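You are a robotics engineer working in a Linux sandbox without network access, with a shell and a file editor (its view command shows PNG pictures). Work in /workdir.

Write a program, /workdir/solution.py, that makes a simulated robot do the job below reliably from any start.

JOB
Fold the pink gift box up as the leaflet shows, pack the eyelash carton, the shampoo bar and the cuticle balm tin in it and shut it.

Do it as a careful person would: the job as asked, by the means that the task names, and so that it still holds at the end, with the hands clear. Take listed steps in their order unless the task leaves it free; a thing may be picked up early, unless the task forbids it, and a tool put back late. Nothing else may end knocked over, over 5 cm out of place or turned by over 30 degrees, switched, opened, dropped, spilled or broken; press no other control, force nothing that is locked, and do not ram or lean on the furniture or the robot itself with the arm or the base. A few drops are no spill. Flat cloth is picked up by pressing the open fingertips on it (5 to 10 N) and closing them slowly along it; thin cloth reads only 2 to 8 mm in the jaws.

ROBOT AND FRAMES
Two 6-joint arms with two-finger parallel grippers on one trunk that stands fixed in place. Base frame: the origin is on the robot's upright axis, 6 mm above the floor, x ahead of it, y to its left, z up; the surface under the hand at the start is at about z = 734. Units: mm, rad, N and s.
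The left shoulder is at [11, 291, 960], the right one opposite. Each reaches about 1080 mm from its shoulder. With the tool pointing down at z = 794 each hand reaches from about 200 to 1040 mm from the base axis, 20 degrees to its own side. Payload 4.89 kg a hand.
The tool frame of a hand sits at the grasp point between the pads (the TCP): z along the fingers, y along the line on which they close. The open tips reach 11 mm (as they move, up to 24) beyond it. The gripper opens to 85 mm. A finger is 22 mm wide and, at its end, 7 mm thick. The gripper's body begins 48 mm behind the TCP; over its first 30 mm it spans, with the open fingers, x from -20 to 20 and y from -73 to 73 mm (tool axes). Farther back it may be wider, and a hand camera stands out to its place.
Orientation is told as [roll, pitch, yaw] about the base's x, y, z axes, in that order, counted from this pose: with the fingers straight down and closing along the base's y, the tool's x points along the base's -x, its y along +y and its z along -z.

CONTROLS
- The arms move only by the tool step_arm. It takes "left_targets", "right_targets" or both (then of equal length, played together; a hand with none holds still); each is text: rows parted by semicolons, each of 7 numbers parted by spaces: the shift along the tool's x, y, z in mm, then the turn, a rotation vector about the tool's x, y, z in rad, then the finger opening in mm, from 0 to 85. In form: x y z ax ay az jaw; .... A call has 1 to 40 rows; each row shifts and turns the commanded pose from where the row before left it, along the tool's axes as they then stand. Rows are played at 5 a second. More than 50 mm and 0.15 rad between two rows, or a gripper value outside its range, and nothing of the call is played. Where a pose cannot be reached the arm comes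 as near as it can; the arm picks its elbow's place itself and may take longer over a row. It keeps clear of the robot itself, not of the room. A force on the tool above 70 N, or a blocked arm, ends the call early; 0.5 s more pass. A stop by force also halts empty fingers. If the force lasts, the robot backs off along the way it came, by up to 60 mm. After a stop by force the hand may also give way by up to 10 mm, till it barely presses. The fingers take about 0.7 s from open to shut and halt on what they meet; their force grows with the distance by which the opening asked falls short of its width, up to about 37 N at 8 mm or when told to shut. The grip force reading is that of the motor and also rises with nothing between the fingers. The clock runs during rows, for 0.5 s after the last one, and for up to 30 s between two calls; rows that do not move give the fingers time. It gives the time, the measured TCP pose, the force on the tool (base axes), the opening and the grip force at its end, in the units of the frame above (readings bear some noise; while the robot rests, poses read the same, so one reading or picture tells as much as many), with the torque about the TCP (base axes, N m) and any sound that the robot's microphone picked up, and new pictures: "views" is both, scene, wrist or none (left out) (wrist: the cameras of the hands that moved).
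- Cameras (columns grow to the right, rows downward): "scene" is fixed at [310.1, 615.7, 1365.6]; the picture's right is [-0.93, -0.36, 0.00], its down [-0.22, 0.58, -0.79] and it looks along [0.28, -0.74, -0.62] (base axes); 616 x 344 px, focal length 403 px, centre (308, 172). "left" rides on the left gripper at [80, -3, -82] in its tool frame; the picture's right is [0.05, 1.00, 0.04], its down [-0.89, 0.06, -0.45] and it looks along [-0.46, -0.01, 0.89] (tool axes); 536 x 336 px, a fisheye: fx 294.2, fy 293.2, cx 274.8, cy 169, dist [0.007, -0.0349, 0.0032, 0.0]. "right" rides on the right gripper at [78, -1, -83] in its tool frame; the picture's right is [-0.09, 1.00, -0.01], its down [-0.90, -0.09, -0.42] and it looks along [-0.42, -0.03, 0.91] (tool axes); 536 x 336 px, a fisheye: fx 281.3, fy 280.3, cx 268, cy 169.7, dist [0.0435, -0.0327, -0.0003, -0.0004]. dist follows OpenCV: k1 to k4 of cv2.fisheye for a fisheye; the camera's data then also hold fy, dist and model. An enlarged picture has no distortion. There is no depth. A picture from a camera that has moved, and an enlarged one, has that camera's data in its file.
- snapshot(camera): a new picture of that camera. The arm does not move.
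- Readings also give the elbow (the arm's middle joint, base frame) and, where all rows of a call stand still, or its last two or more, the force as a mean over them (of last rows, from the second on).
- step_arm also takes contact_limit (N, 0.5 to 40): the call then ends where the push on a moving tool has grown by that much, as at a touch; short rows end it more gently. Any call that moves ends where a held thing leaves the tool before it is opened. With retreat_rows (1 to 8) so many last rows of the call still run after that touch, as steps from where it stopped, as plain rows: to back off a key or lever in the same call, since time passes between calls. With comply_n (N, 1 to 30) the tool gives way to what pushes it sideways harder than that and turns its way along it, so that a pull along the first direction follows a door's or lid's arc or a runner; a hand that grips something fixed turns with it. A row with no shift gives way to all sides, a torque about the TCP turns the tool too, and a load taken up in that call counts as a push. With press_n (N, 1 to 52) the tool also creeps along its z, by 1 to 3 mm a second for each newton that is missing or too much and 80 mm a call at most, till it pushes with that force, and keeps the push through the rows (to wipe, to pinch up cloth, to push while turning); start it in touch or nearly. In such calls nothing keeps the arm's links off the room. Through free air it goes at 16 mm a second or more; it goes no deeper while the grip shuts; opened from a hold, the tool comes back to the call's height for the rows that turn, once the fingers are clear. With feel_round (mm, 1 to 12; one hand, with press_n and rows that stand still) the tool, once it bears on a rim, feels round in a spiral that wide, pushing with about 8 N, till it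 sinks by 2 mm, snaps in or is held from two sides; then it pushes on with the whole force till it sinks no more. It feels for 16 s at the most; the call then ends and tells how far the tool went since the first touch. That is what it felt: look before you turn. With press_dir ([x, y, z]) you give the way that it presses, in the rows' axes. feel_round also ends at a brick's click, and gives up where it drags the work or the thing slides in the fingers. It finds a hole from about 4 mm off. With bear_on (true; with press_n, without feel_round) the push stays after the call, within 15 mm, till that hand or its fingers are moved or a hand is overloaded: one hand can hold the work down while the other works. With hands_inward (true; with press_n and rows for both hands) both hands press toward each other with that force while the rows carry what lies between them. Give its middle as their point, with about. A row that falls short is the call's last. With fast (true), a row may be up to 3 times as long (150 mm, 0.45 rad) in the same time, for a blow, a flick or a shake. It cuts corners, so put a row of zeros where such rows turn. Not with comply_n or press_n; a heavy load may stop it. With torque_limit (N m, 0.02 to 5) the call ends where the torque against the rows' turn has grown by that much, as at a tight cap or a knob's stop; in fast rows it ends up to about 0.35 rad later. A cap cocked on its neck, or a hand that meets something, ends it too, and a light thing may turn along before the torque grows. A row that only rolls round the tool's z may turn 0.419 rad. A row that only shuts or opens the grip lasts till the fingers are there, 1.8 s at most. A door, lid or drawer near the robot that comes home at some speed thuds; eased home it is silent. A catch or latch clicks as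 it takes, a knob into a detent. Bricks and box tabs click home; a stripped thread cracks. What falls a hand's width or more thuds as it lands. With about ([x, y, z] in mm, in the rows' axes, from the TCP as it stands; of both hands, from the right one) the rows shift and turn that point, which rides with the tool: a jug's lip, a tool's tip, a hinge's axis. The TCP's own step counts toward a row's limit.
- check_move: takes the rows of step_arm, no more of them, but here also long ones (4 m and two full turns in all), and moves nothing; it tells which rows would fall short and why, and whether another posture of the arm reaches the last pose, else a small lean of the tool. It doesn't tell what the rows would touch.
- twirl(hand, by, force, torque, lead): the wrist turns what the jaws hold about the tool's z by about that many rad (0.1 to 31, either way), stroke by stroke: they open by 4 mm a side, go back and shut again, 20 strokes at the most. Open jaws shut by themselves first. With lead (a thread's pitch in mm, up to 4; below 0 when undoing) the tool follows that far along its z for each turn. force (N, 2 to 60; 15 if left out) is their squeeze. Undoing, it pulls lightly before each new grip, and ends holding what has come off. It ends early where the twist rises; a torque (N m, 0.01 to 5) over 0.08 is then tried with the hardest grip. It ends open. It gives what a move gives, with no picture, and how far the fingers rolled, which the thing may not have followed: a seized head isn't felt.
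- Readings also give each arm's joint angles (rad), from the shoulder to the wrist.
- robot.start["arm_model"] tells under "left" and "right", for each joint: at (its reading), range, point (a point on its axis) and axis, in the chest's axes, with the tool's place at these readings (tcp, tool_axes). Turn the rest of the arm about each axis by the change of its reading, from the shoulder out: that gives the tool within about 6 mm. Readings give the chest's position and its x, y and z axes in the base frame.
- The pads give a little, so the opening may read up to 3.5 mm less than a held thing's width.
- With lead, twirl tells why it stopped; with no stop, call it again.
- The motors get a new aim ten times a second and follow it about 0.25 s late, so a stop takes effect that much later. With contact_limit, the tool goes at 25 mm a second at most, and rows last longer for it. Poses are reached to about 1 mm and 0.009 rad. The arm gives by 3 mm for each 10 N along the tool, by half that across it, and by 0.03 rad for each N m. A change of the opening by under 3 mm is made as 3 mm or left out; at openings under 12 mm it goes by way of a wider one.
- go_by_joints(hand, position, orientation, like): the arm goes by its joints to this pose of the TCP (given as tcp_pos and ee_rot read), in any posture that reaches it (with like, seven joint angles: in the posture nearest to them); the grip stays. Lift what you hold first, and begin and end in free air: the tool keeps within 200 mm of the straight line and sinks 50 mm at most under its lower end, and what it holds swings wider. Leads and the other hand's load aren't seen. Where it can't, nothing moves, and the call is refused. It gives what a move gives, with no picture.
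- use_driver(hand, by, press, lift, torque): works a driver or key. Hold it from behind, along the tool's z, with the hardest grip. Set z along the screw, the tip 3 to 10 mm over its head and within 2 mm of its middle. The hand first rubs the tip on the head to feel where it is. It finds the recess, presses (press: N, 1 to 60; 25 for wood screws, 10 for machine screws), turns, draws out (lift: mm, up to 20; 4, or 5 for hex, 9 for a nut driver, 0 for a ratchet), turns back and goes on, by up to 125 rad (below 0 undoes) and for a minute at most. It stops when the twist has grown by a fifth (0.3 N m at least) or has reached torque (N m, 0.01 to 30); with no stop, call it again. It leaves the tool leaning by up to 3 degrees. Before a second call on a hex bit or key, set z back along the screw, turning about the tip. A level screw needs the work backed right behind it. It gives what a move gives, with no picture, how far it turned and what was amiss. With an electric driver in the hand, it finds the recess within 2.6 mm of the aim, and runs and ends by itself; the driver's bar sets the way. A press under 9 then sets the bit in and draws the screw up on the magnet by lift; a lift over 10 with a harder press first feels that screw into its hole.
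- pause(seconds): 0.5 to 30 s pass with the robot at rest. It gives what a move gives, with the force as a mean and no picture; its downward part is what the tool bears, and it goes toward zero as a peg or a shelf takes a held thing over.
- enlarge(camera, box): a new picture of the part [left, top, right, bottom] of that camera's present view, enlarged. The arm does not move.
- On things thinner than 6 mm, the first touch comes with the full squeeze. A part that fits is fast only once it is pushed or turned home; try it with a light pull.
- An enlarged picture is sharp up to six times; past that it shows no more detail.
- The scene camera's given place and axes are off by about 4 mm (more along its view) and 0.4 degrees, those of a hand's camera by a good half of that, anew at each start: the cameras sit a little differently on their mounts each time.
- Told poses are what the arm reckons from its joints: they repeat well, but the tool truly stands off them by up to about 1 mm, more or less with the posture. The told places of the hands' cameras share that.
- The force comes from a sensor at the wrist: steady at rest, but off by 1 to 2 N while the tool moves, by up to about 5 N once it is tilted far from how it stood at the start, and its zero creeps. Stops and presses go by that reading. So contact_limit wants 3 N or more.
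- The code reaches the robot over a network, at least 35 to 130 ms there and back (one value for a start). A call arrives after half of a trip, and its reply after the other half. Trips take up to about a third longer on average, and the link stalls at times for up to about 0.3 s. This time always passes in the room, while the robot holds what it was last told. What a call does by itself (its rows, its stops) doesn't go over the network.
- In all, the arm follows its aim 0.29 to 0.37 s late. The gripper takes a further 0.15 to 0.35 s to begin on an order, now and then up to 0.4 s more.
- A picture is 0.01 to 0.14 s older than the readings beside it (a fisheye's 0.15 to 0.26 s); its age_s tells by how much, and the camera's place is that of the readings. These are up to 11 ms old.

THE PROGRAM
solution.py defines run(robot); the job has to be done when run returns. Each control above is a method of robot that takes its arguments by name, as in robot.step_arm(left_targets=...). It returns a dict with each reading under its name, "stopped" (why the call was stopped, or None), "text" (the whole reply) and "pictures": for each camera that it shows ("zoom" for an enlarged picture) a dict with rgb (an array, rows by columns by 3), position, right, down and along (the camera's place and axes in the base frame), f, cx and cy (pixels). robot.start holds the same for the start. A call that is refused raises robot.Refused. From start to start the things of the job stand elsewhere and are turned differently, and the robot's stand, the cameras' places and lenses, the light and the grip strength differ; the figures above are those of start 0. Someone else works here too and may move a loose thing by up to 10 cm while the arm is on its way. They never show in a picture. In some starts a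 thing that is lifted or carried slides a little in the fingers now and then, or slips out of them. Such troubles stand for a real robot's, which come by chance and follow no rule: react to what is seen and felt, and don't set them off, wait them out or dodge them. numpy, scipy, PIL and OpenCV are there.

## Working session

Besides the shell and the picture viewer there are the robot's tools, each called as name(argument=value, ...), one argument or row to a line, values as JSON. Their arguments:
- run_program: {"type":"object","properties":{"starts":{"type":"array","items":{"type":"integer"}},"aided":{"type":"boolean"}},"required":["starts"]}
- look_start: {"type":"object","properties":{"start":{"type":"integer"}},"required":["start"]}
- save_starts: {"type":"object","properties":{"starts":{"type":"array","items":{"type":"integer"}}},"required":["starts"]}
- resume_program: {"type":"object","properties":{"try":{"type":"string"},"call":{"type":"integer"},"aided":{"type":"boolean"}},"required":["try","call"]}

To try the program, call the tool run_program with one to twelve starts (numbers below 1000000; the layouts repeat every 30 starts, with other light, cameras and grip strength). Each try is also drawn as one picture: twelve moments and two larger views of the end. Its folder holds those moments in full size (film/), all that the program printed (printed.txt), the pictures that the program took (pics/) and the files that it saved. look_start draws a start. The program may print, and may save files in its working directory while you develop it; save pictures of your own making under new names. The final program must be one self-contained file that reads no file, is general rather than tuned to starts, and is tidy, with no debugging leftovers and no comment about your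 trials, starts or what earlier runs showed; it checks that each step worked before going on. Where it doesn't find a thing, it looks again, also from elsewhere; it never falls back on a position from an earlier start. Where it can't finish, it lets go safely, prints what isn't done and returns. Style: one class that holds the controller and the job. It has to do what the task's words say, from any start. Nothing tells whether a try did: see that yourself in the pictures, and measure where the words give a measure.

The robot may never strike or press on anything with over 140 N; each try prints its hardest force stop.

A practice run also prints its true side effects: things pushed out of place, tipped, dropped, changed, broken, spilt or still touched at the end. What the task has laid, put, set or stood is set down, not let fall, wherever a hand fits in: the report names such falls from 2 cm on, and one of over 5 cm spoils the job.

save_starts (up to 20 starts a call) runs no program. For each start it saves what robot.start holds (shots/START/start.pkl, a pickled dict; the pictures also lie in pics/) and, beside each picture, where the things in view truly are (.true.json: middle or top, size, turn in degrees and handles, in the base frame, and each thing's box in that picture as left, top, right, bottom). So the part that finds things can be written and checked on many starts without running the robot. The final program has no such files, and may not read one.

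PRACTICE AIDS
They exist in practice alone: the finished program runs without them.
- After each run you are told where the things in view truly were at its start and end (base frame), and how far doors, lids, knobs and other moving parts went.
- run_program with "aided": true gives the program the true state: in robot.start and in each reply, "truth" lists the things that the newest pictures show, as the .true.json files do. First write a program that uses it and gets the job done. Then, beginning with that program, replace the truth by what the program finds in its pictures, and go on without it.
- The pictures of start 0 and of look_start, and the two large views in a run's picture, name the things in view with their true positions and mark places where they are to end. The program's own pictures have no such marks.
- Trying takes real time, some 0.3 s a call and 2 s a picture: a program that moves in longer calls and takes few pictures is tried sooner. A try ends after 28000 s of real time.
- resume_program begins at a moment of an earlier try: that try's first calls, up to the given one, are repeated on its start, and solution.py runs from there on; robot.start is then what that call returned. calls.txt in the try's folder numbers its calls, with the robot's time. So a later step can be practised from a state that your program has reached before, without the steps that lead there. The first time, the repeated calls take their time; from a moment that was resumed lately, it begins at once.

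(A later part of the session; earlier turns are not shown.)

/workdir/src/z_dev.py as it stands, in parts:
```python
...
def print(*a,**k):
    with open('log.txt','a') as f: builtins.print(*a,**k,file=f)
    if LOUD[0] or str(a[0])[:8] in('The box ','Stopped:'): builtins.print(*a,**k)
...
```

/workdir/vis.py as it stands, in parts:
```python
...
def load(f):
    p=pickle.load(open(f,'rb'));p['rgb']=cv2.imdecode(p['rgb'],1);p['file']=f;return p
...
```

View /tmp/end083_0.png

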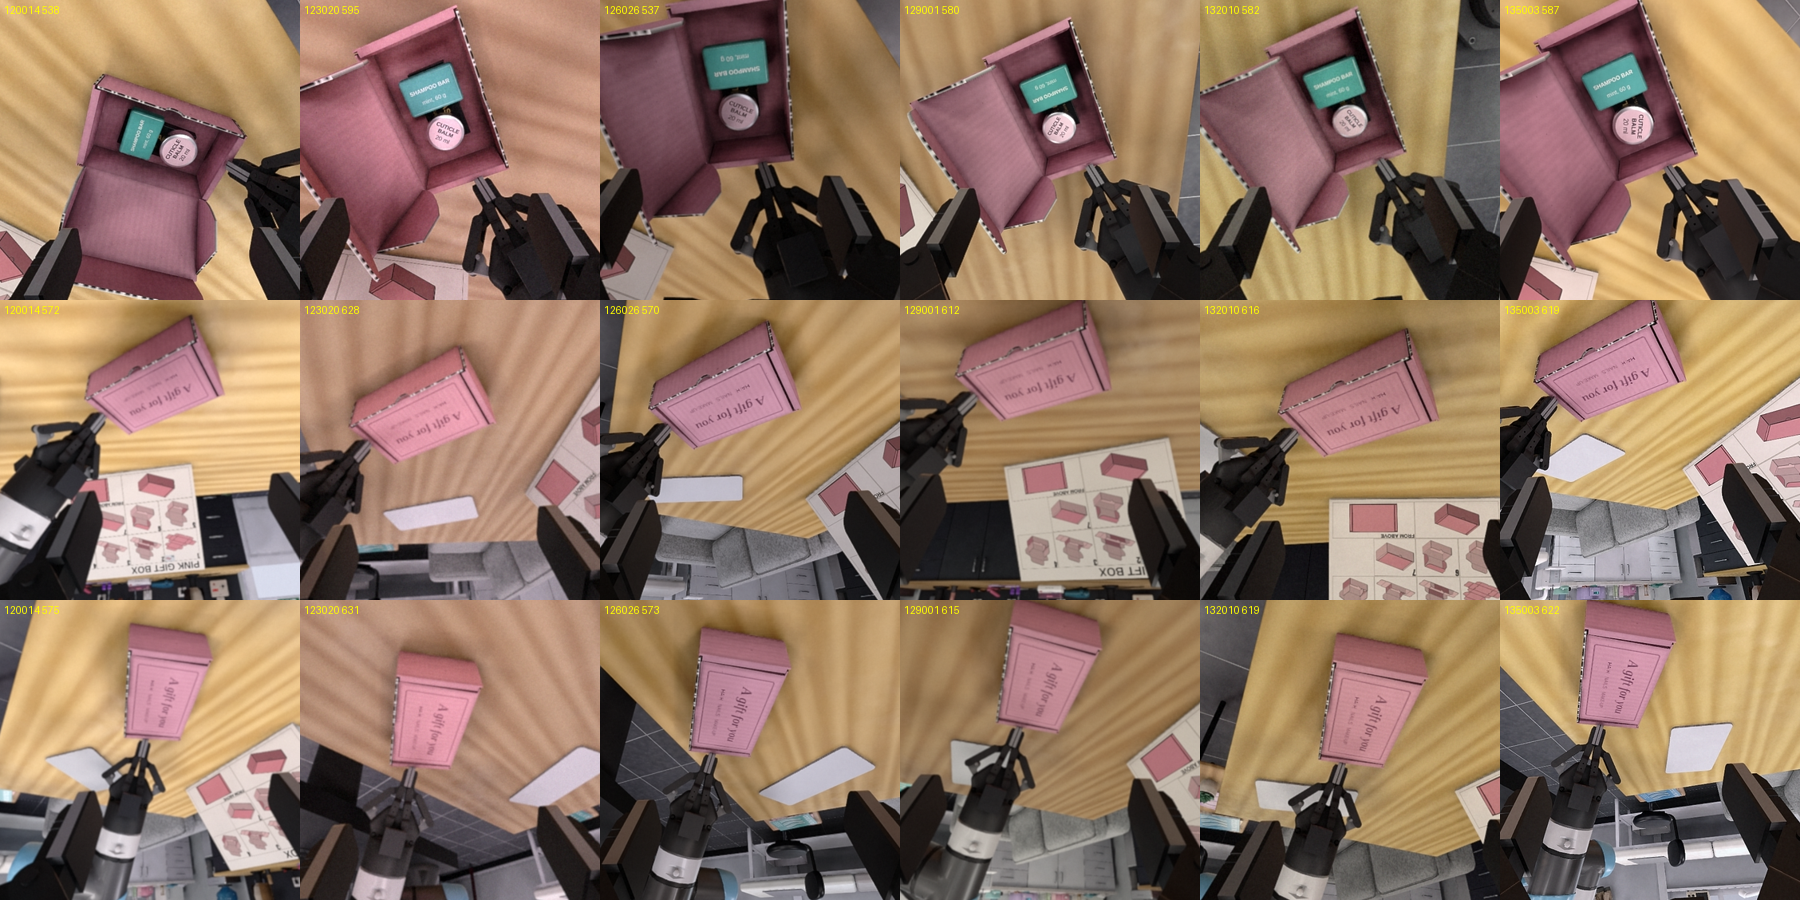

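View /tmp/end083_1.png

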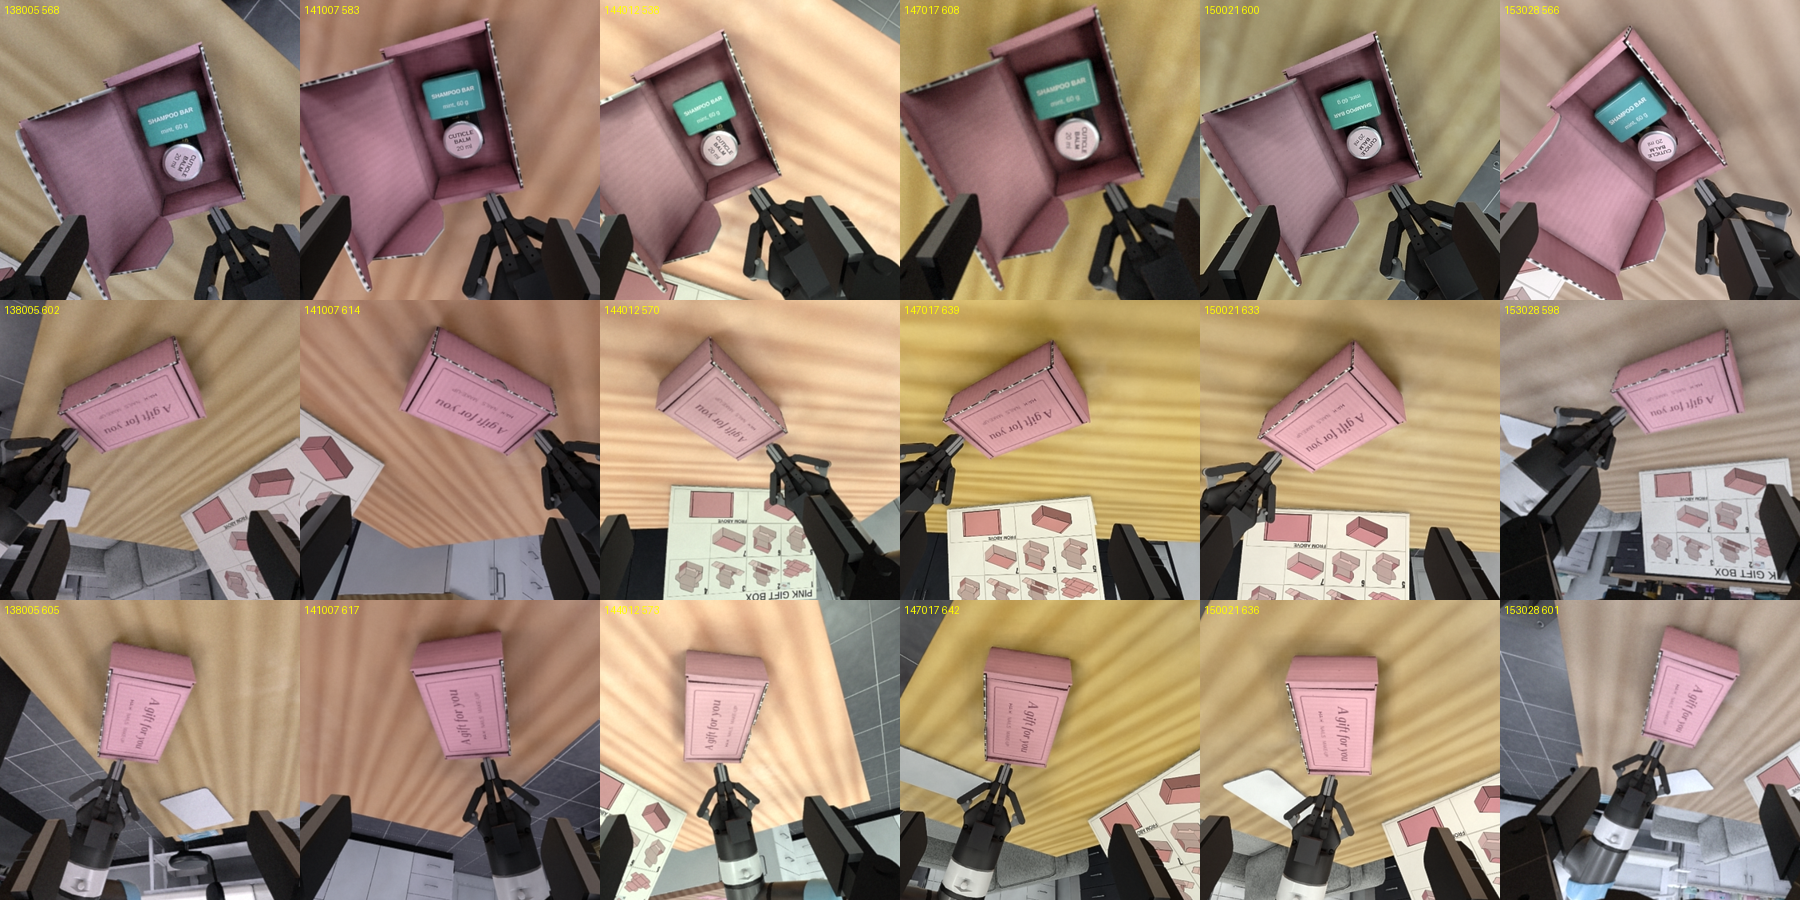

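```bash
cd /workdir && python3 - <<'P'
import glob,re,json,numpy as np
from PIL import Image, ImageDraw
runs=sorted(glob.glob('runs/083_start*'))
W=150
rows=[]
for r in runs:
    s=''.join({'step_arm':'m','pause':'p','enlarge':'E','snapshot':'S'}[l.split()[3]] for l in open(r+'/calls.txt') if len(l.split())>3 and l.split()[0].isdigit())
    seq=[len(x) for x in s.split('pE')]
    print(r[-6:],' '.join(map(str,seq)))
    low=[]
    for p in sorted(glob.glob(r+'/pics/*_zoom.json')):
        j=json.load(open(p))
        pos=j.get('position') or j.get('camera',{}).get('position')
        if pos[2]<905: low.append((p,pos[2]))
    rows.append(low)
n=max(map(len,rows))
sheet=Image.new('RGB',(W*12,W*n))
for i,low in enumerate(rows):
    for k,(p,z) in enumerate(low):
        im=Image.open(p[:-4]+'png').convert('RGB').resize((W,W))
        ImageDraw.Draw(im).text((2,2),runs[i][-6:]+' '+p[-13:-10],fill=(255,0,0))
        sheet.paste(im,(i*W,k*W))
sheet.save('/tmp/held083.png')
P
cmp solution.py runs/083_start153028/solution.py && echo "final file = tested file"
```

```text
120014 1 1 1 2 1 1 9 1 16 1 9 1 8 1 5 1 9 1 6 1 9 1 25 1 7 1 30 1 7 1 16 1 12 1 7 1 14 1 9 1 11 1 7 1 11 1 7 1 5 1 2 1 1 1 1 1 7 6 1 1 1 2 1 1 1 7 6 1 1 1 2 1 1 1 7 6 1 1 1 7 1 13 1 3
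123020 1 1 1 2 1 1 7 1 16 1 8 1 8 1 5 1 9 1 6 1 9 1 7 1 24 1 6 1 14 1 6 1 31 1 7 1 20 1 13 1 7 1 14 1 10 1 11 1 6 1 11 1 6 1 7 1 5 1 2 1 1 1 1 1 7 6 1 1 1 2 1 1 1 7 7 1 1 1 2 1 1 1 7 7 1 1 1 6 1 13 1 3
126026 1 1 1 2 1 1 7 1 16 1 9 1 8 1 5 1 9 1 6 1 9 1 25 1 7 1 30 1 7 1 14 1 12 1 7 1 16 1 8 1 11 1 6 1 11 1 7 1 5 1 2 1 1 1 1 1 7 7 1 1 1 2 1 1 1 7 7 1 1 1 2 1 1 1 7 7 1 1 1 7 1 11 1 3
129001 1 1 1 2 1 1 8 1 16 1 8 1 8 1 5 1 9 1 7 1 9 1 15 1 7 1 24 1 7 1 30 1 7 1 16 1 13 1 7 1 16 1 9 1 11 1 7 1 11 1 7 1 6 1 2 1 1 1 1 1 7 6 1 1 1 2 1 1 1 7 6 1 1 1 2 1 1 1 1 1 7 7 1 1 1 7 1 11 1 3
132010 1 1 1 2 1 1 7 1 16 1 8 1 8 1 5 1 9 1 7 1 9 1 6 1 15 1 7 1 24 1 7 1 31 1 7 1 14 1 13 1 7 1 16 1 9 1 11 1 7 1 11 1 7 1 5 1 2 1 1 1 1 1 7 6 1 1 1 2 1 1 1 7 6 1 1 1 2 1 1 1 7 6 1 1 1 7 1 13 1 3
135003 1 1 1 2 1 1 7 1 16 1 8 1 8 1 5 1 9 1 6 1 9 1 6 1 24 1 6 1 30 1 7 1 18 1 13 1 7 1 14 1 10 1 11 1 5 1 11 1 6 1 7 1 5 1 2 1 1 1 1 1 7 6 1 1 1 2 1 1 1 10 1 1 1 7 7 1 1 1 2 1 1 1 1 1 7 7 1 1 1 5 1 13 1 3
138005 1 1 1 2 1 1 7 1 16 1 9 1 8 1 5 1 9 1 6 1 9 1 7 1 24 1 6 1 30 1 7 1 16 1 13 1 7 1 14 1 10 1 11 1 5 1 11 1 7 1 7 1 5 1 2 1 1 1 1 1 7 6 1 1 1 2 1 1 1 7 7 1 1 1 2 1 1 1 1 1 7 7 1 1 1 7 1 13 1 3
141007 1 1 1 2 1 1 8 1 16 1 9 1 8 1 5 1 9 1 7 1 9 1 7 1 24 1 7 1 30 1 7 1 14 1 13 1 7 1 12 1 9 1 11 1 6 1 11 1 6 1 7 1 6 1 2 1 1 1 1 1 7 6 1 1 1 2 1 1 1 9 4 1 1 1 7 6 1 1 1 2 1 1 1 7 6 1 1 1 6 1 11 1 3
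144012 1 1 1 2 1 1 7 1 16 1 8 1 8 1 5 1 9 1 7 1 9 1 24 1 7 1 31 1 7 1 16 1 12 1 7 1 12 1 9 1 11 1 7 1 11 1 7 1 6 1 2 1 1 1 1 1 7 7 1 1 1 2 1 1 1 7 7 1 1 1 2 1 1 1 7 7 1 1 1 7 1 11 1 3
147017 1 1 1 2 1 1 7 1 16 1 8 1 8 1 5 1 9 1 6 1 9 1 6 1 24 1 6 1 30 1 7 1 14 1 12 1 7 1 14 1 10 1 11 1 6 1 11 1 7 1 5 1 2 1 1 1 1 1 7 6 1 1 1 7 6 1 1 1 2 1 1 1 1 1 1 1 1 1 2 1 1 1 7 7 1 1 1 2 1 1 1 1 1 7 7 1 1 1 6 1 11 1 3
150021 1 1 1 2 1 1 7 1 16 1 7 1 2 1 8 1 8 1 5 1 9 1 7 1 9 1 24 1 7 1 14 1 7 1 30 1 7 1 1 1 14 1 13 1 7 1 14 1 10 1 11 1 7 1 11 1 7 1 6 1 2 1 1 1 1 1 7 6 1 1 1 2 1 1 1 7 6 1 1 1 2 1 1 1 1 1 7 6 1 1 1 7 1 11 1 3
153028 1 1 1 2 1 1 8 1 16 1 9 1 8 1 5 1 9 1 6 1 9 1 24 1 8 1 30 1 7 1 14 1 12 1 7 1 14 1 9 1 11 1 7 1 11 1 7 1 5 1 2 1 1 1 1 1 12 1 1 1 11 7 1 1 1 2 1 1 1 7 7 1 1 1 2 1 1 1 7 7 1 1 1 7 1 11 1 3
final file = tested file
```

View /tmp/held083.png

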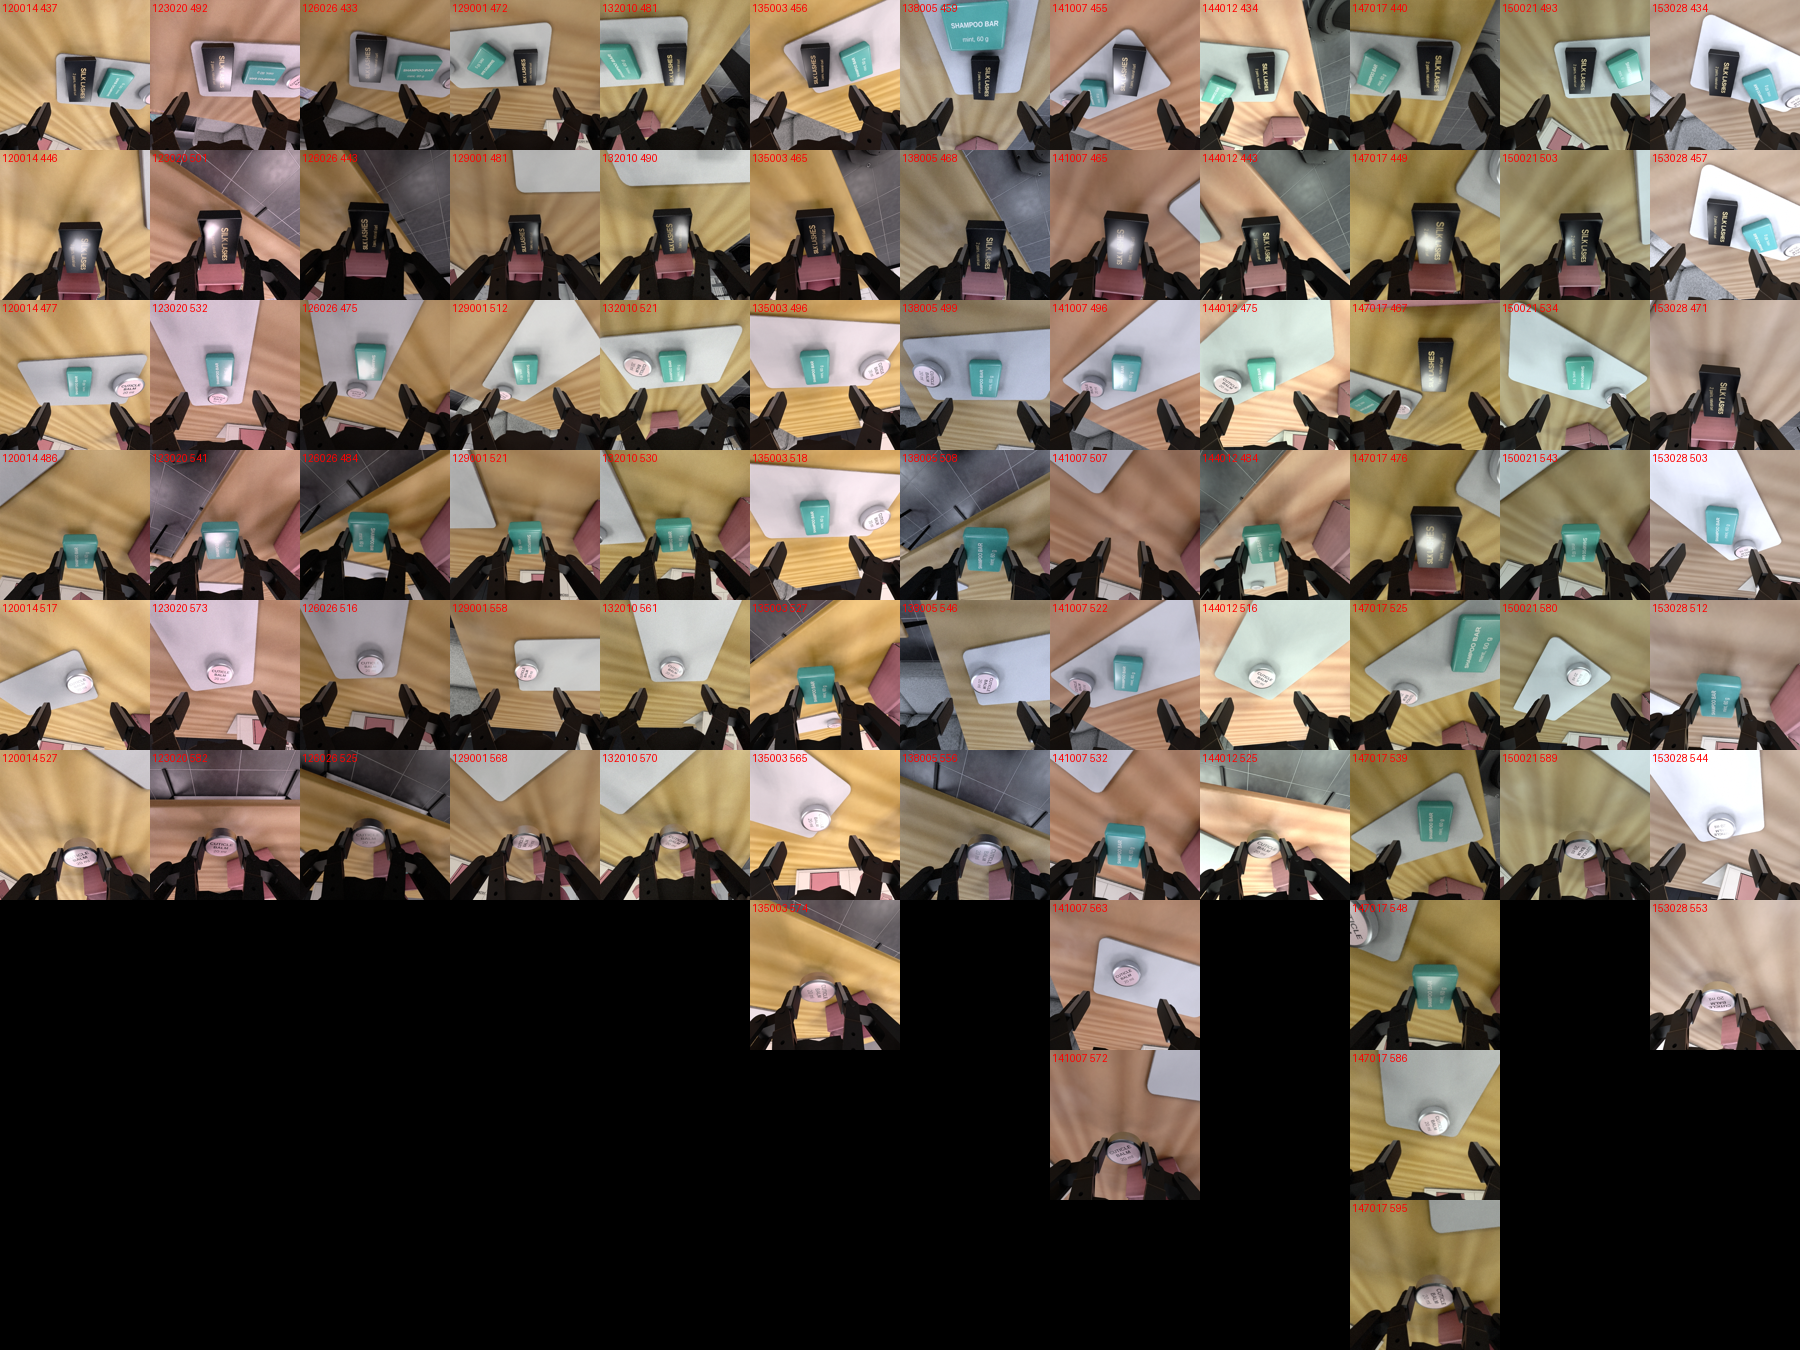

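run_program(
  starts=[156000,159002,162004,165006,168008,171009,174011,177013,180015,183016,186018,189019],
)

```text
start 156000: the program ran to its end; ended at 985 s after 531 calls; force stops 0; side effects: none; picture: runs/084_start156000/film.png
truly, at the start (base frame, mm): pink gift box middle [588.0, 2.0, 735.0], turned -68.0 degrees; eyelash carton middle [504.0, -409.0, 748.0], turned -2.0 degrees; pink gift box inside top [592.0, 4.0, 737.0], turned -68.0 degrees; shampoo bar middle [483.0, -339.0, 750.0], turned 172.0 degrees; cuticle balm tin middle [505.0, -268.0, 749.0], turned -82.0 degrees; gift goods board middle [506.0, -336.0, 737.0], turned 166.0 degrees; pink gift box left outer wall middle [542.0, 116.0, 735.0], turned to -0.0 degrees (shut 90.0, open 0.0); pink gift box left wall top middle [530.0, 147.0, 735.0], turned to 0.0 degrees (shut 90.0, open 0.0); pink gift box left front ear middle [469.0, 76.0, 735.0], turned to -0.0 degrees (shut 90.0, open 0.0); pink gift box left back ear middle [622.0, 138.0, 735.0], turned to 0.0 degrees (shut 90.0, open 0.0); pink gift box left inner wall middle [517.0, 176.0, 735.0], turned to 0.0 degrees (shut 90.0, open 0.0); pink gift box front wall middle [511.0, -29.0, 735.0], turned to 0.0 degrees (shut 90.0, open 0.0); pink gift box back wall middle [666.0, 34.0, 735.0], turned to -0.0 degrees (shut 90.0, open 0.0); pink gift box left lid wing middle [703.0, 161.0, 735.0], turned to 0.0 degrees (shut 90.0, open 0.0); pink gift box lid middle [742.0, 64.0, 735.0], turned to -0.0 degrees (shut 90.0, open 0.0); pink gift box right outer wall middle [635.0, -112.0, 735.0], turned to -0.0 degrees (shut 90.0, open 0.0)
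truly, at the end (base frame, mm): pink gift box middle [599.0, 5.0, 735.0], turned -70.0 degrees; eyelash carton middle [601.0, 3.0, 745.0], turned 110.0 degrees; pink gift box inside top [603.0, 6.0, 737.0], turned -70.0 degrees; shampoo bar middle [606.0, -18.0, 763.0], turned -160.0 degrees; cuticle balm tin middle [594.0, 36.0, 762.0], turned -26.0 degrees; pink gift box left wall top middle [568.0, 89.0, 794.0], turned to 92.7 degrees (shut 90.0, open 0.0); pink gift box right wall top middle [630.0, -80.0, 794.0], turned to 93.6 degrees (shut 90.0, open 0.0); pink gift box left front ear middle [540.0, 79.0, 764.0], turned to 89.5 degrees (shut 90.0, open 0.0); pink gift box left outer wall middle [567.0, 93.0, 765.0], turned to 89.5 degrees (shut 90.0, open 0.0); pink gift box right front ear middle [602.0, -90.0, 764.0], turned to 89.5 degrees (shut 90.0, open 0.0); pink gift box right outer wall middle [632.0, -83.0, 765.0], turned to 89.5 degrees (shut 90.0, open 0.0); pink gift box left inner wall middle [570.0, 86.0, 765.0], turned to 86.6 degrees (shut 90.0, open 0.0); pink gift box left lid wing middle [572.0, 81.0, 771.0], turned to 91.8 degrees (shut 90.0, open 0.0); pink gift box right inner wall middle [629.0, -76.0, 765.0], turned to 85.6 degrees (shut 90.0, open 0.0); pink gift box right lid wing middle [628.0, -71.0, 771.0], turned to 92.8 degrees (shut 90.0, open 0.0); pink gift box left back ear middle [596.0, 100.0, 763.0], turned to 89.5 degrees (shut 90.0, open 0.0)
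truly, parts that move: pink gift box left outer wall turns from 90 (shut) to 0 (open) degrees: -0 at the start, -0 to 90.4 on the way, 89.5 at the end; pink gift box left wall top turns from 90 (shut) to 0 (open) degrees: 0 at the start, -0.2 to 98.5 on the way, 92.7 at the end; pink gift box left front ear turns from 90 (shut) to 0 (open) degrees: -0 at the start, -42.8 to 152.4 on the way, 89.5 at the end; pink gift box left back ear turns from 90 (shut) to 0 (open) degrees: 0 at the start, -27.4 to 149.9 on the way, 89.5 at the end; pink gift box left inner wall turns from 90 (shut) to 0 (open) degrees: 0 at the start, 0 to 110 on the way, 86.6 at the end; pink gift box front wall turns from 90 (shut) to 0 (open) degrees: 0 at the start, 0 to 150.5 on the way, 89.3 at the end; pink gift box back wall turns from 90 (shut) to 0 (open) degrees: -0 at the start, -0 to 146.3 on the way, 91.1 at the end; pink gift box left lid wing turns from 90 (shut) to 0 (open) degrees: 0 at the start, -0.7 to 156 on the way, 91.8 at the end
The box is folded, packed and shut.

start 159002: the program ran to its end; ended at 1145 s after 615 calls; force stops 0; side effects: none; picture: runs/084_start159002/film.png
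truly, at the start (base frame, mm): pink gift box middle [699.0, 272.0, 743.0], turned -127.0 degrees; eyelash carton middle [711.0, -15.0, 756.0], turned -76.0 degrees; pink gift box inside top [703.0, 270.0, 744.0], turned -127.0 degrees; shampoo bar middle [802.0, -49.0, 756.0], turned -53.0 degrees; cuticle balm tin middle [903.0, -28.0, 756.0], turned 119.0 degrees; pink gift box front wall middle [633.0, 322.0, 743.0], turned to 0.0 degrees (shut 90.0, open 0.0); pink gift box left front ear middle [701.0, 413.0, 743.0], turned to -0.0 degrees (shut 90.0, open 0.0); pink gift box left outer wall middle [773.0, 371.0, 743.0], turned to -0.0 degrees (shut 90.0, open 0.0); pink gift box right front ear middle [566.0, 230.0, 743.0], turned to -0.0 degrees (shut 90.0, open 0.0); pink gift box left wall top middle [792.0, 398.0, 743.0], turned to 0.0 degrees (shut 90.0, open 0.0); pink gift box back wall middle [767.0, 223.0, 743.0], turned to -0.0 degrees (shut 90.0, open 0.0); pink gift box right outer wall middle [626.0, 174.0, 743.0], turned to -0.0 degrees (shut 90.0, open 0.0); gift goods board middle [806.0, -31.0, 744.0], turned 85.0 degrees; pink gift box left back ear middle [833.0, 315.0, 743.0], turned to 0.0 degrees (shut 90.0, open 0.0); pink gift box left inner wall middle [812.0, 424.0, 743.0], turned to 0.0 degrees (shut 90.0, open 0.0); pink gift box right wall top middle [607.0, 147.0, 743.0], turned to 0.0 degrees (shut 90.0, open 0.0)
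truly, at the end (base frame, mm): pink gift box middle [711.0, 268.0, 743.0], turned -126.0 degrees; eyelash carton middle [715.0, 271.0, 753.0], turned -126.0 degrees; pink gift box inside top [714.0, 265.0, 744.0], turned -126.0 degrees; shampoo bar middle [697.0, 248.0, 770.0], turned -39.0 degrees; cuticle balm tin middle [731.0, 292.0, 770.0], turned 114.0 degrees; pink gift box right wall top middle [658.0, 194.0, 802.0], turned to 92.9 degrees (shut 90.0, open 0.0); pink gift box left wall top middle [763.0, 341.0, 802.0], turned to 91.2 degrees (shut 90.0, open 0.0); pink gift box right front ear middle [633.0, 212.0, 771.0], turned to 89.5 degrees (shut 90.0, open 0.0); pink gift box left front ear middle [738.0, 359.0, 771.0], turned to 89.5 degrees (shut 90.0, open 0.0); pink gift box right outer wall middle [656.0, 192.0, 773.0], turned to 89.5 degrees (shut 90.0, open 0.0); pink gift box left outer wall middle [765.0, 344.0, 773.0], turned to 89.5 degrees (shut 90.0, open 0.0); pink gift box right lid wing middle [664.0, 201.0, 778.0], turned to 90.4 degrees (shut 90.0, open 0.0); pink gift box right inner wall middle [660.0, 197.0, 773.0], turned to 86.4 degrees (shut 90.0, open 0.0); pink gift box left inner wall middle [761.0, 338.0, 773.0], turned to 88.1 degrees (shut 90.0, open 0.0); pink gift box left lid wing middle [759.0, 333.0, 778.0], turned to 92.5 degrees (shut 90.0, open 0.0); pink gift box right back ear middle [682.0, 177.0, 771.0], turned to 89.5 degrees (shut 90.0, open 0.0)
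truly, parts that move: pink gift box front wall turns from 90 (shut) to 0 (open) degrees: 0 at the start, 0 to 148.4 on the way, 89.3 at the end; pink gift box left front ear turns from 90 (shut) to 0 (open) degrees: -0 at the start, -34 to 152.8 on the way, 89.5 at the end; pink gift box left outer wall turns from 90 (shut) to 0 (open) degrees: -0 at the start, -0 to 90.7 on the way, 89.5 at the end; pink gift box right front ear turns from 90 (shut) to 0 (open) degrees: -0 at the start, -34 to 153.6 on the way, 89.5 at the end; pink gift box left wall top turns from 90 (shut) to 0 (open) degrees: 0 at the start, -0.2 to 97 on the way, 91.2 at the end; pink gift box back wall turns from 90 (shut) to 0 (open) degrees: -0 at the start, -0 to 144.7 on the way, 91 at the end; pink gift box right outer wall turns from 90 (shut) to 0 (open) degrees: -0 at the start, -0 to 90.5 on the way, 89.5 at the end; pink gift box left back ear turns from 90 (shut) to 0 (open) degrees: 0 at the start, -23 to 148.8 on the way, 90 at the end
The box is folded, packed and shut.

start 162004: the program ran to its end; ended at 1127 s after 621 calls; force stops 0; side effects: none; picture: runs/084_start162004/film.png
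truly, at the start (base frame, mm): pink gift box middle [673.0, 232.0, 734.0], turned -59.0 degrees; eyelash carton middle [827.0, -125.0, 746.0], turned 161.0 degrees; pink gift box inside top [676.0, 234.0, 736.0], turned -59.0 degrees; shampoo bar middle [799.0, -195.0, 748.0], turned -139.0 degrees; cuticle balm tin middle [794.0, -270.0, 747.0], turned -64.0 degrees; pink gift box back wall middle [745.0, 275.0, 734.0], turned to -0.0 degrees (shut 90.0, open 0.0); gift goods board middle [813.0, -204.0, 735.0], turned -10.0 degrees; pink gift box left back ear middle [685.0, 372.0, 734.0], turned to 0.0 degrees (shut 90.0, open 0.0); pink gift box left outer wall middle [610.0, 337.0, 734.0], turned to -0.0 degrees (shut 90.0, open 0.0); pink gift box lid middle [815.0, 317.0, 734.0], turned to -0.0 degrees (shut 90.0, open 0.0); pink gift box front wall middle [602.0, 189.0, 734.0], turned to 0.0 degrees (shut 90.0, open 0.0); pink gift box right back ear middle [802.0, 176.0, 734.0], turned to 0.0 degrees (shut 90.0, open 0.0); pink gift box right outer wall middle [736.0, 126.0, 734.0], turned to -0.0 degrees (shut 90.0, open 0.0); pink gift box left wall top middle [593.0, 366.0, 734.0], turned to 0.0 degrees (shut 90.0, open 0.0); pink gift box left lid wing middle [762.0, 406.0, 734.0], turned to 0.0 degrees (shut 90.0, open 0.0); pink gift box left front ear middle [544.0, 287.0, 734.0], turned to -0.0 degrees (shut 90.0, open 0.0)
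truly, at the end (base frame, mm): pink gift box middle [719.0, 224.0, 734.0], turned -62.0 degrees; eyelash carton middle [718.0, 224.0, 743.0], turned -63.0 degrees; pink gift box inside top [722.0, 226.0, 736.0], turned -62.0 degrees; shampoo bar middle [731.0, 203.0, 761.0], turned -153.0 degrees; cuticle balm tin middle [709.0, 254.0, 760.0], turned 6.0 degrees; pink gift box left wall top middle [677.0, 304.0, 793.0], turned to 92.5 degrees (shut 90.0, open 0.0); pink gift box right wall top middle [760.0, 144.0, 793.0], turned to 92.7 degrees (shut 90.0, open 0.0); pink gift box left front ear middle [650.0, 290.0, 763.0], turned to 89.5 degrees (shut 90.0, open 0.0); pink gift box left outer wall middle [675.0, 307.0, 764.0], turned to 89.5 degrees (shut 90.0, open 0.0); pink gift box right front ear middle [733.0, 130.0, 763.0], turned to 89.5 degrees (shut 90.0, open 0.0); pink gift box right outer wall middle [762.0, 141.0, 764.0], turned to 89.5 degrees (shut 90.0, open 0.0); pink gift box left lid wing middle [682.0, 297.0, 769.0], turned to 90.9 degrees (shut 90.0, open 0.0); pink gift box left inner wall middle [679.0, 300.0, 764.0], turned to 86.8 degrees (shut 90.0, open 0.0); pink gift box right lid wing middle [757.0, 152.0, 769.0], turned to 91.1 degrees (shut 90.0, open 0.0); pink gift box right inner wall middle [758.0, 147.0, 764.0], turned to 86.6 degrees (shut 90.0, open 0.0); pink gift box left back ear middle [703.0, 317.0, 762.0], turned to 89.5 degrees (shut 90.0, open 0.0)
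truly, parts that move: pink gift box back wall turns from 90 (shut) to 0 (open) degrees: -0 at the start, -0 to 146.3 on the way, 91.1 at the end; pink gift box left back ear turns from 90 (shut) to 0 (open) degrees: 0 at the start, -27.5 to 145.9 on the way, 89.5 at the end; pink gift box left outer wall turns from 90 (shut) to 0 (open) degrees: -0 at the start, -0 to 90.4 on the way, 89.5 at the end; pink gift box lid turns from 90 (shut) to 0 (open) degrees: -0 at the start, -47.2 to 91.4 on the way, 91.3 at the end; pink gift box front wall turns from 90 (shut) to 0 (open) degrees: 0 at the start, 0 to 147 on the way, 89.3 at the end; pink gift box right back ear turns from 90 (shut) to 0 (open) degrees: 0 at the start, -27.5 to 147.9 on the way, 89.5 at the end; pink gift box right outer wall turns from 90 (shut) to 0 (open) degrees: -0 at the start, -0 to 90.4 on the way, 89.5 at the end; pink gift box left wall top turns from 90 (shut) to 0 (open) degrees: 0 at the start, -0.2 to 98.3 on the way, 92.5 at the end
The box is folded, packed and shut.

start 165006: the program ran to its end; ended at 1024 s after 544 calls; force stops 0; side effects: none; picture: runs/084_start165006/film.png
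truly, at the start (base frame, mm): pink gift box middle [668.0, 103.0, 743.0], turned -109.0 degrees; eyelash carton middle [748.0, -250.0, 755.0], turned -14.0 degrees; pink gift box inside top [672.0, 101.0, 745.0], turned -109.0 degrees; shampoo bar middle [656.0, -253.0, 757.0], turned 79.0 degrees; cuticle balm tin middle [578.0, -185.0, 756.0], turned 178.0 degrees; pink gift box front wall middle [589.0, 130.0, 743.0], turned to 0.0 degrees (shut 90.0, open 0.0); pink gift box right front ear middle [554.0, 22.0, 743.0], turned to -0.0 degrees (shut 90.0, open 0.0); pink gift box left front ear middle [627.0, 237.0, 743.0], turned to -0.0 degrees (shut 90.0, open 0.0); pink gift box right outer wall middle [628.0, -14.0, 743.0], turned to -0.0 degrees (shut 90.0, open 0.0); pink gift box left outer wall middle [708.0, 219.0, 743.0], turned to -0.0 degrees (shut 90.0, open 0.0); pink gift box right wall top middle [618.0, -45.0, 743.0], turned to 0.0 degrees (shut 90.0, open 0.0); pink gift box left wall top middle [719.0, 250.0, 743.0], turned to 0.0 degrees (shut 90.0, open 0.0); pink gift box back wall middle [747.0, 75.0, 743.0], turned to -0.0 degrees (shut 90.0, open 0.0); gift goods board middle [665.0, -228.0, 745.0], turned -104.0 degrees; pink gift box right inner wall middle [607.0, -75.0, 743.0], turned to 0.0 degrees (shut 90.0, open 0.0); pink gift box left inner wall middle [729.0, 281.0, 743.0], turned to 0.0 degrees (shut 90.0, open 0.0)
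truly, at the end (base frame, mm): pink gift box middle [681.0, 97.0, 743.0], turned -108.0 degrees; eyelash carton middle [683.0, 96.0, 753.0], turned 71.0 degrees; pink gift box inside top [685.0, 96.0, 745.0], turned -108.0 degrees; shampoo bar middle [677.0, 73.0, 770.0], turned -18.0 degrees; cuticle balm tin middle [697.0, 127.0, 769.0], turned -170.0 degrees; pink gift box left wall top middle [709.0, 183.0, 802.0], turned to 93.6 degrees (shut 90.0, open 0.0); pink gift box right wall top middle [653.0, 12.0, 802.0], turned to 92.7 degrees (shut 90.0, open 0.0); pink gift box right front ear middle [624.0, 21.0, 772.0], turned to 89.5 degrees (shut 90.0, open 0.0); pink gift box left front ear middle [680.0, 192.0, 772.0], turned to 89.5 degrees (shut 90.0, open 0.0); pink gift box left outer wall middle [710.0, 186.0, 773.0], turned to 89.5 degrees (shut 90.0, open 0.0); pink gift box right outer wall middle [652.0, 8.0, 773.0], turned to 89.5 degrees (shut 90.0, open 0.0); pink gift box left inner wall middle [708.0, 179.0, 773.0], turned to 85.7 degrees (shut 90.0, open 0.0); pink gift box left lid wing middle [707.0, 174.0, 778.0], turned to 91.4 degrees (shut 90.0, open 0.0); pink gift box right inner wall middle [654.0, 15.0, 773.0], turned to 86.6 degrees (shut 90.0, open 0.0); pink gift box left back ear middle [737.0, 174.0, 771.0], turned to 89.5 degrees (shut 90.0, open 0.0); pink gift box right back ear middle [681.0, 2.0, 771.0], turned to 89.5 degrees (shut 90.0, open 0.0)
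truly, parts that move: pink gift box front wall turns from 90 (shut) to 0 (open) degrees: 0 at the start, 0 to 149.5 on the way, 89.4 at the end; pink gift box right front ear turns from 90 (shut) to 0 (open) degrees: -0 at the start, -38.8 to 152.6 on the way, 89.5 at the end; pink gift box left front ear turns from 90 (shut) to 0 (open) degrees: -0 at the start, -38.8 to 151.6 on the way, 89.5 at the end; pink gift box right outer wall turns from 90 (shut) to 0 (open) degrees: -0 at the start, -0 to 90.4 on the way, 89.5 at the end; pink gift box left outer wall turns from 90 (shut) to 0 (open) degrees: -0 at the start, -0 to 90.5 on the way, 89.5 at the end; pink gift box right wall top turns from 90 (shut) to 0 (open) degrees: 0 at the start, -0.2 to 98.7 on the way, 92.7 at the end; pink gift box left wall top turns from 90 (shut) to 0 (open) degrees: 0 at the start, -0.5 to 99.1 on the way, 93.6 at the end; pink gift box back wall turns from 90 (shut) to 0 (open) degrees: -0 at the start, -0 to 146.3 on the way, 91 at the end
The box is folded, packed and shut.

start 168008: the program ran to its end; ended at 1034 s after 517 calls; force stops 0; side effects: none; picture: runs/084_start168008/film.png
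truly, at the start (base frame, mm): pink gift box middle [690.0, -198.0, 745.0], turned -108.0 degrees; eyelash carton middle [737.0, -479.0, 758.0], turned -34.0 degrees; pink gift box inside top [694.0, -200.0, 747.0], turned -108.0 degrees; shampoo bar middle [697.0, -533.0, 760.0], turned 142.0 degrees; cuticle balm tin middle [655.0, -589.0, 759.0], turned -106.0 degrees; pink gift box left front ear middle [647.0, -65.0, 745.0], turned to -0.0 degrees (shut 90.0, open 0.0); pink gift box front wall middle [611.0, -173.0, 745.0], turned to 0.0 degrees (shut 90.0, open 0.0); pink gift box left outer wall middle [728.0, -81.0, 745.0], turned to -0.0 degrees (shut 90.0, open 0.0); pink gift box left wall top middle [738.0, -50.0, 745.0], turned to 0.0 degrees (shut 90.0, open 0.0); pink gift box left inner wall middle [748.0, -19.0, 745.0], turned to 0.0 degrees (shut 90.0, open 0.0); pink gift box right front ear middle [577.0, -281.0, 745.0], turned to -0.0 degrees (shut 90.0, open 0.0); pink gift box left back ear middle [803.0, -115.0, 745.0], turned to 0.0 degrees (shut 90.0, open 0.0); pink gift box back wall middle [770.0, -224.0, 745.0], turned to -0.0 degrees (shut 90.0, open 0.0); pink gift box right outer wall middle [652.0, -315.0, 745.0], turned to -0.0 degrees (shut 90.0, open 0.0); pink gift box right inner wall middle [632.0, -377.0, 745.0], turned to 0.0 degrees (shut 90.0, open 0.0); pink gift box right wall top middle [642.0, -347.0, 745.0], turned to 0.0 degrees (shut 90.0, open 0.0)
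truly, at the end (base frame, mm): pink gift box middle [700.0, -206.0, 745.0], turned -106.0 degrees; eyelash carton middle [699.0, -205.0, 755.0], turned 74.0 degrees; pink gift box inside top [704.0, -207.0, 747.0], turned -106.0 degrees; shampoo bar middle [694.0, -231.0, 772.0], turned 161.0 degrees; cuticle balm tin middle [712.0, -176.0, 771.0], turned -52.0 degrees; pink gift box left wall top middle [725.0, -119.0, 804.0], turned to 92.3 degrees (shut 90.0, open 0.0); pink gift box right wall top middle [676.0, -292.0, 804.0], turned to 93.5 degrees (shut 90.0, open 0.0); pink gift box left front ear middle [696.0, -110.0, 774.0], turned to 89.5 degrees (shut 90.0, open 0.0); pink gift box right front ear middle [646.0, -284.0, 774.0], turned to 89.5 degrees (shut 90.0, open 0.0); pink gift box left outer wall middle [726.0, -116.0, 775.0], turned to 89.5 degrees (shut 90.0, open 0.0); pink gift box right outer wall middle [675.0, -295.0, 775.0], turned to 89.5 degrees (shut 90.0, open 0.0); pink gift box left inner wall middle [724.0, -122.0, 775.0], turned to 87.0 degrees (shut 90.0, open 0.0); pink gift box left lid wing middle [724.0, -128.0, 781.0], turned to 91.9 degrees (shut 90.0, open 0.0); pink gift box right lid wing middle [679.0, -284.0, 781.0], turned to 91.5 degrees (shut 90.0, open 0.0); pink gift box right inner wall middle [677.0, -289.0, 775.0], turned to 85.8 degrees (shut 90.0, open 0.0); pink gift box left back ear middle [754.0, -127.0, 773.0], turned to 89.5 degrees (shut 90.0, open 0.0)
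truly, parts that move: pink gift box left front ear turns from 90 (shut) to 0 (open) degrees: -0 at the start, -30 to 152.2 on the way, 89.5 at the end; pink gift box front wall turns from 90 (shut) to 0 (open) degrees: 0 at the start, 0 to 147.5 on the way, 89.3 at the end; pink gift box left outer wall turns from 90 (shut) to 0 (open) degrees: -0 at the start, -0 to 90.5 on the way, 89.5 at the end; pink gift box left wall top turns from 90 (shut) to 0 (open) degrees: 0 at the start, -0.3 to 97.5 on the way, 92.3 at the end; pink gift box left inner wall turns from 90 (shut) to 0 (open) degrees: 0 at the start, 0 to 110.9 on the way, 87 at the end; pink gift box right front ear turns from 90 (shut) to 0 (open) degrees: -0 at the start, -30 to 153.3 on the way, 89.5 at the end; pink gift box left back ear turns from 90 (shut) to 0 (open) degrees: 0 at the start, -25.4 to 148.4 on the way, 89.5 at the end; pink gift box back wall turns from 90 (shut) to 0 (open) degrees: -0 at the start, -0 to 145.6 on the way, 91.1 at the end
The box is folded, packed and shut.

start 171009: the program ran to its end; ended at 1035 s after 547 calls; force stops 0; side effects: none; picture: runs/084_start171009/film.png
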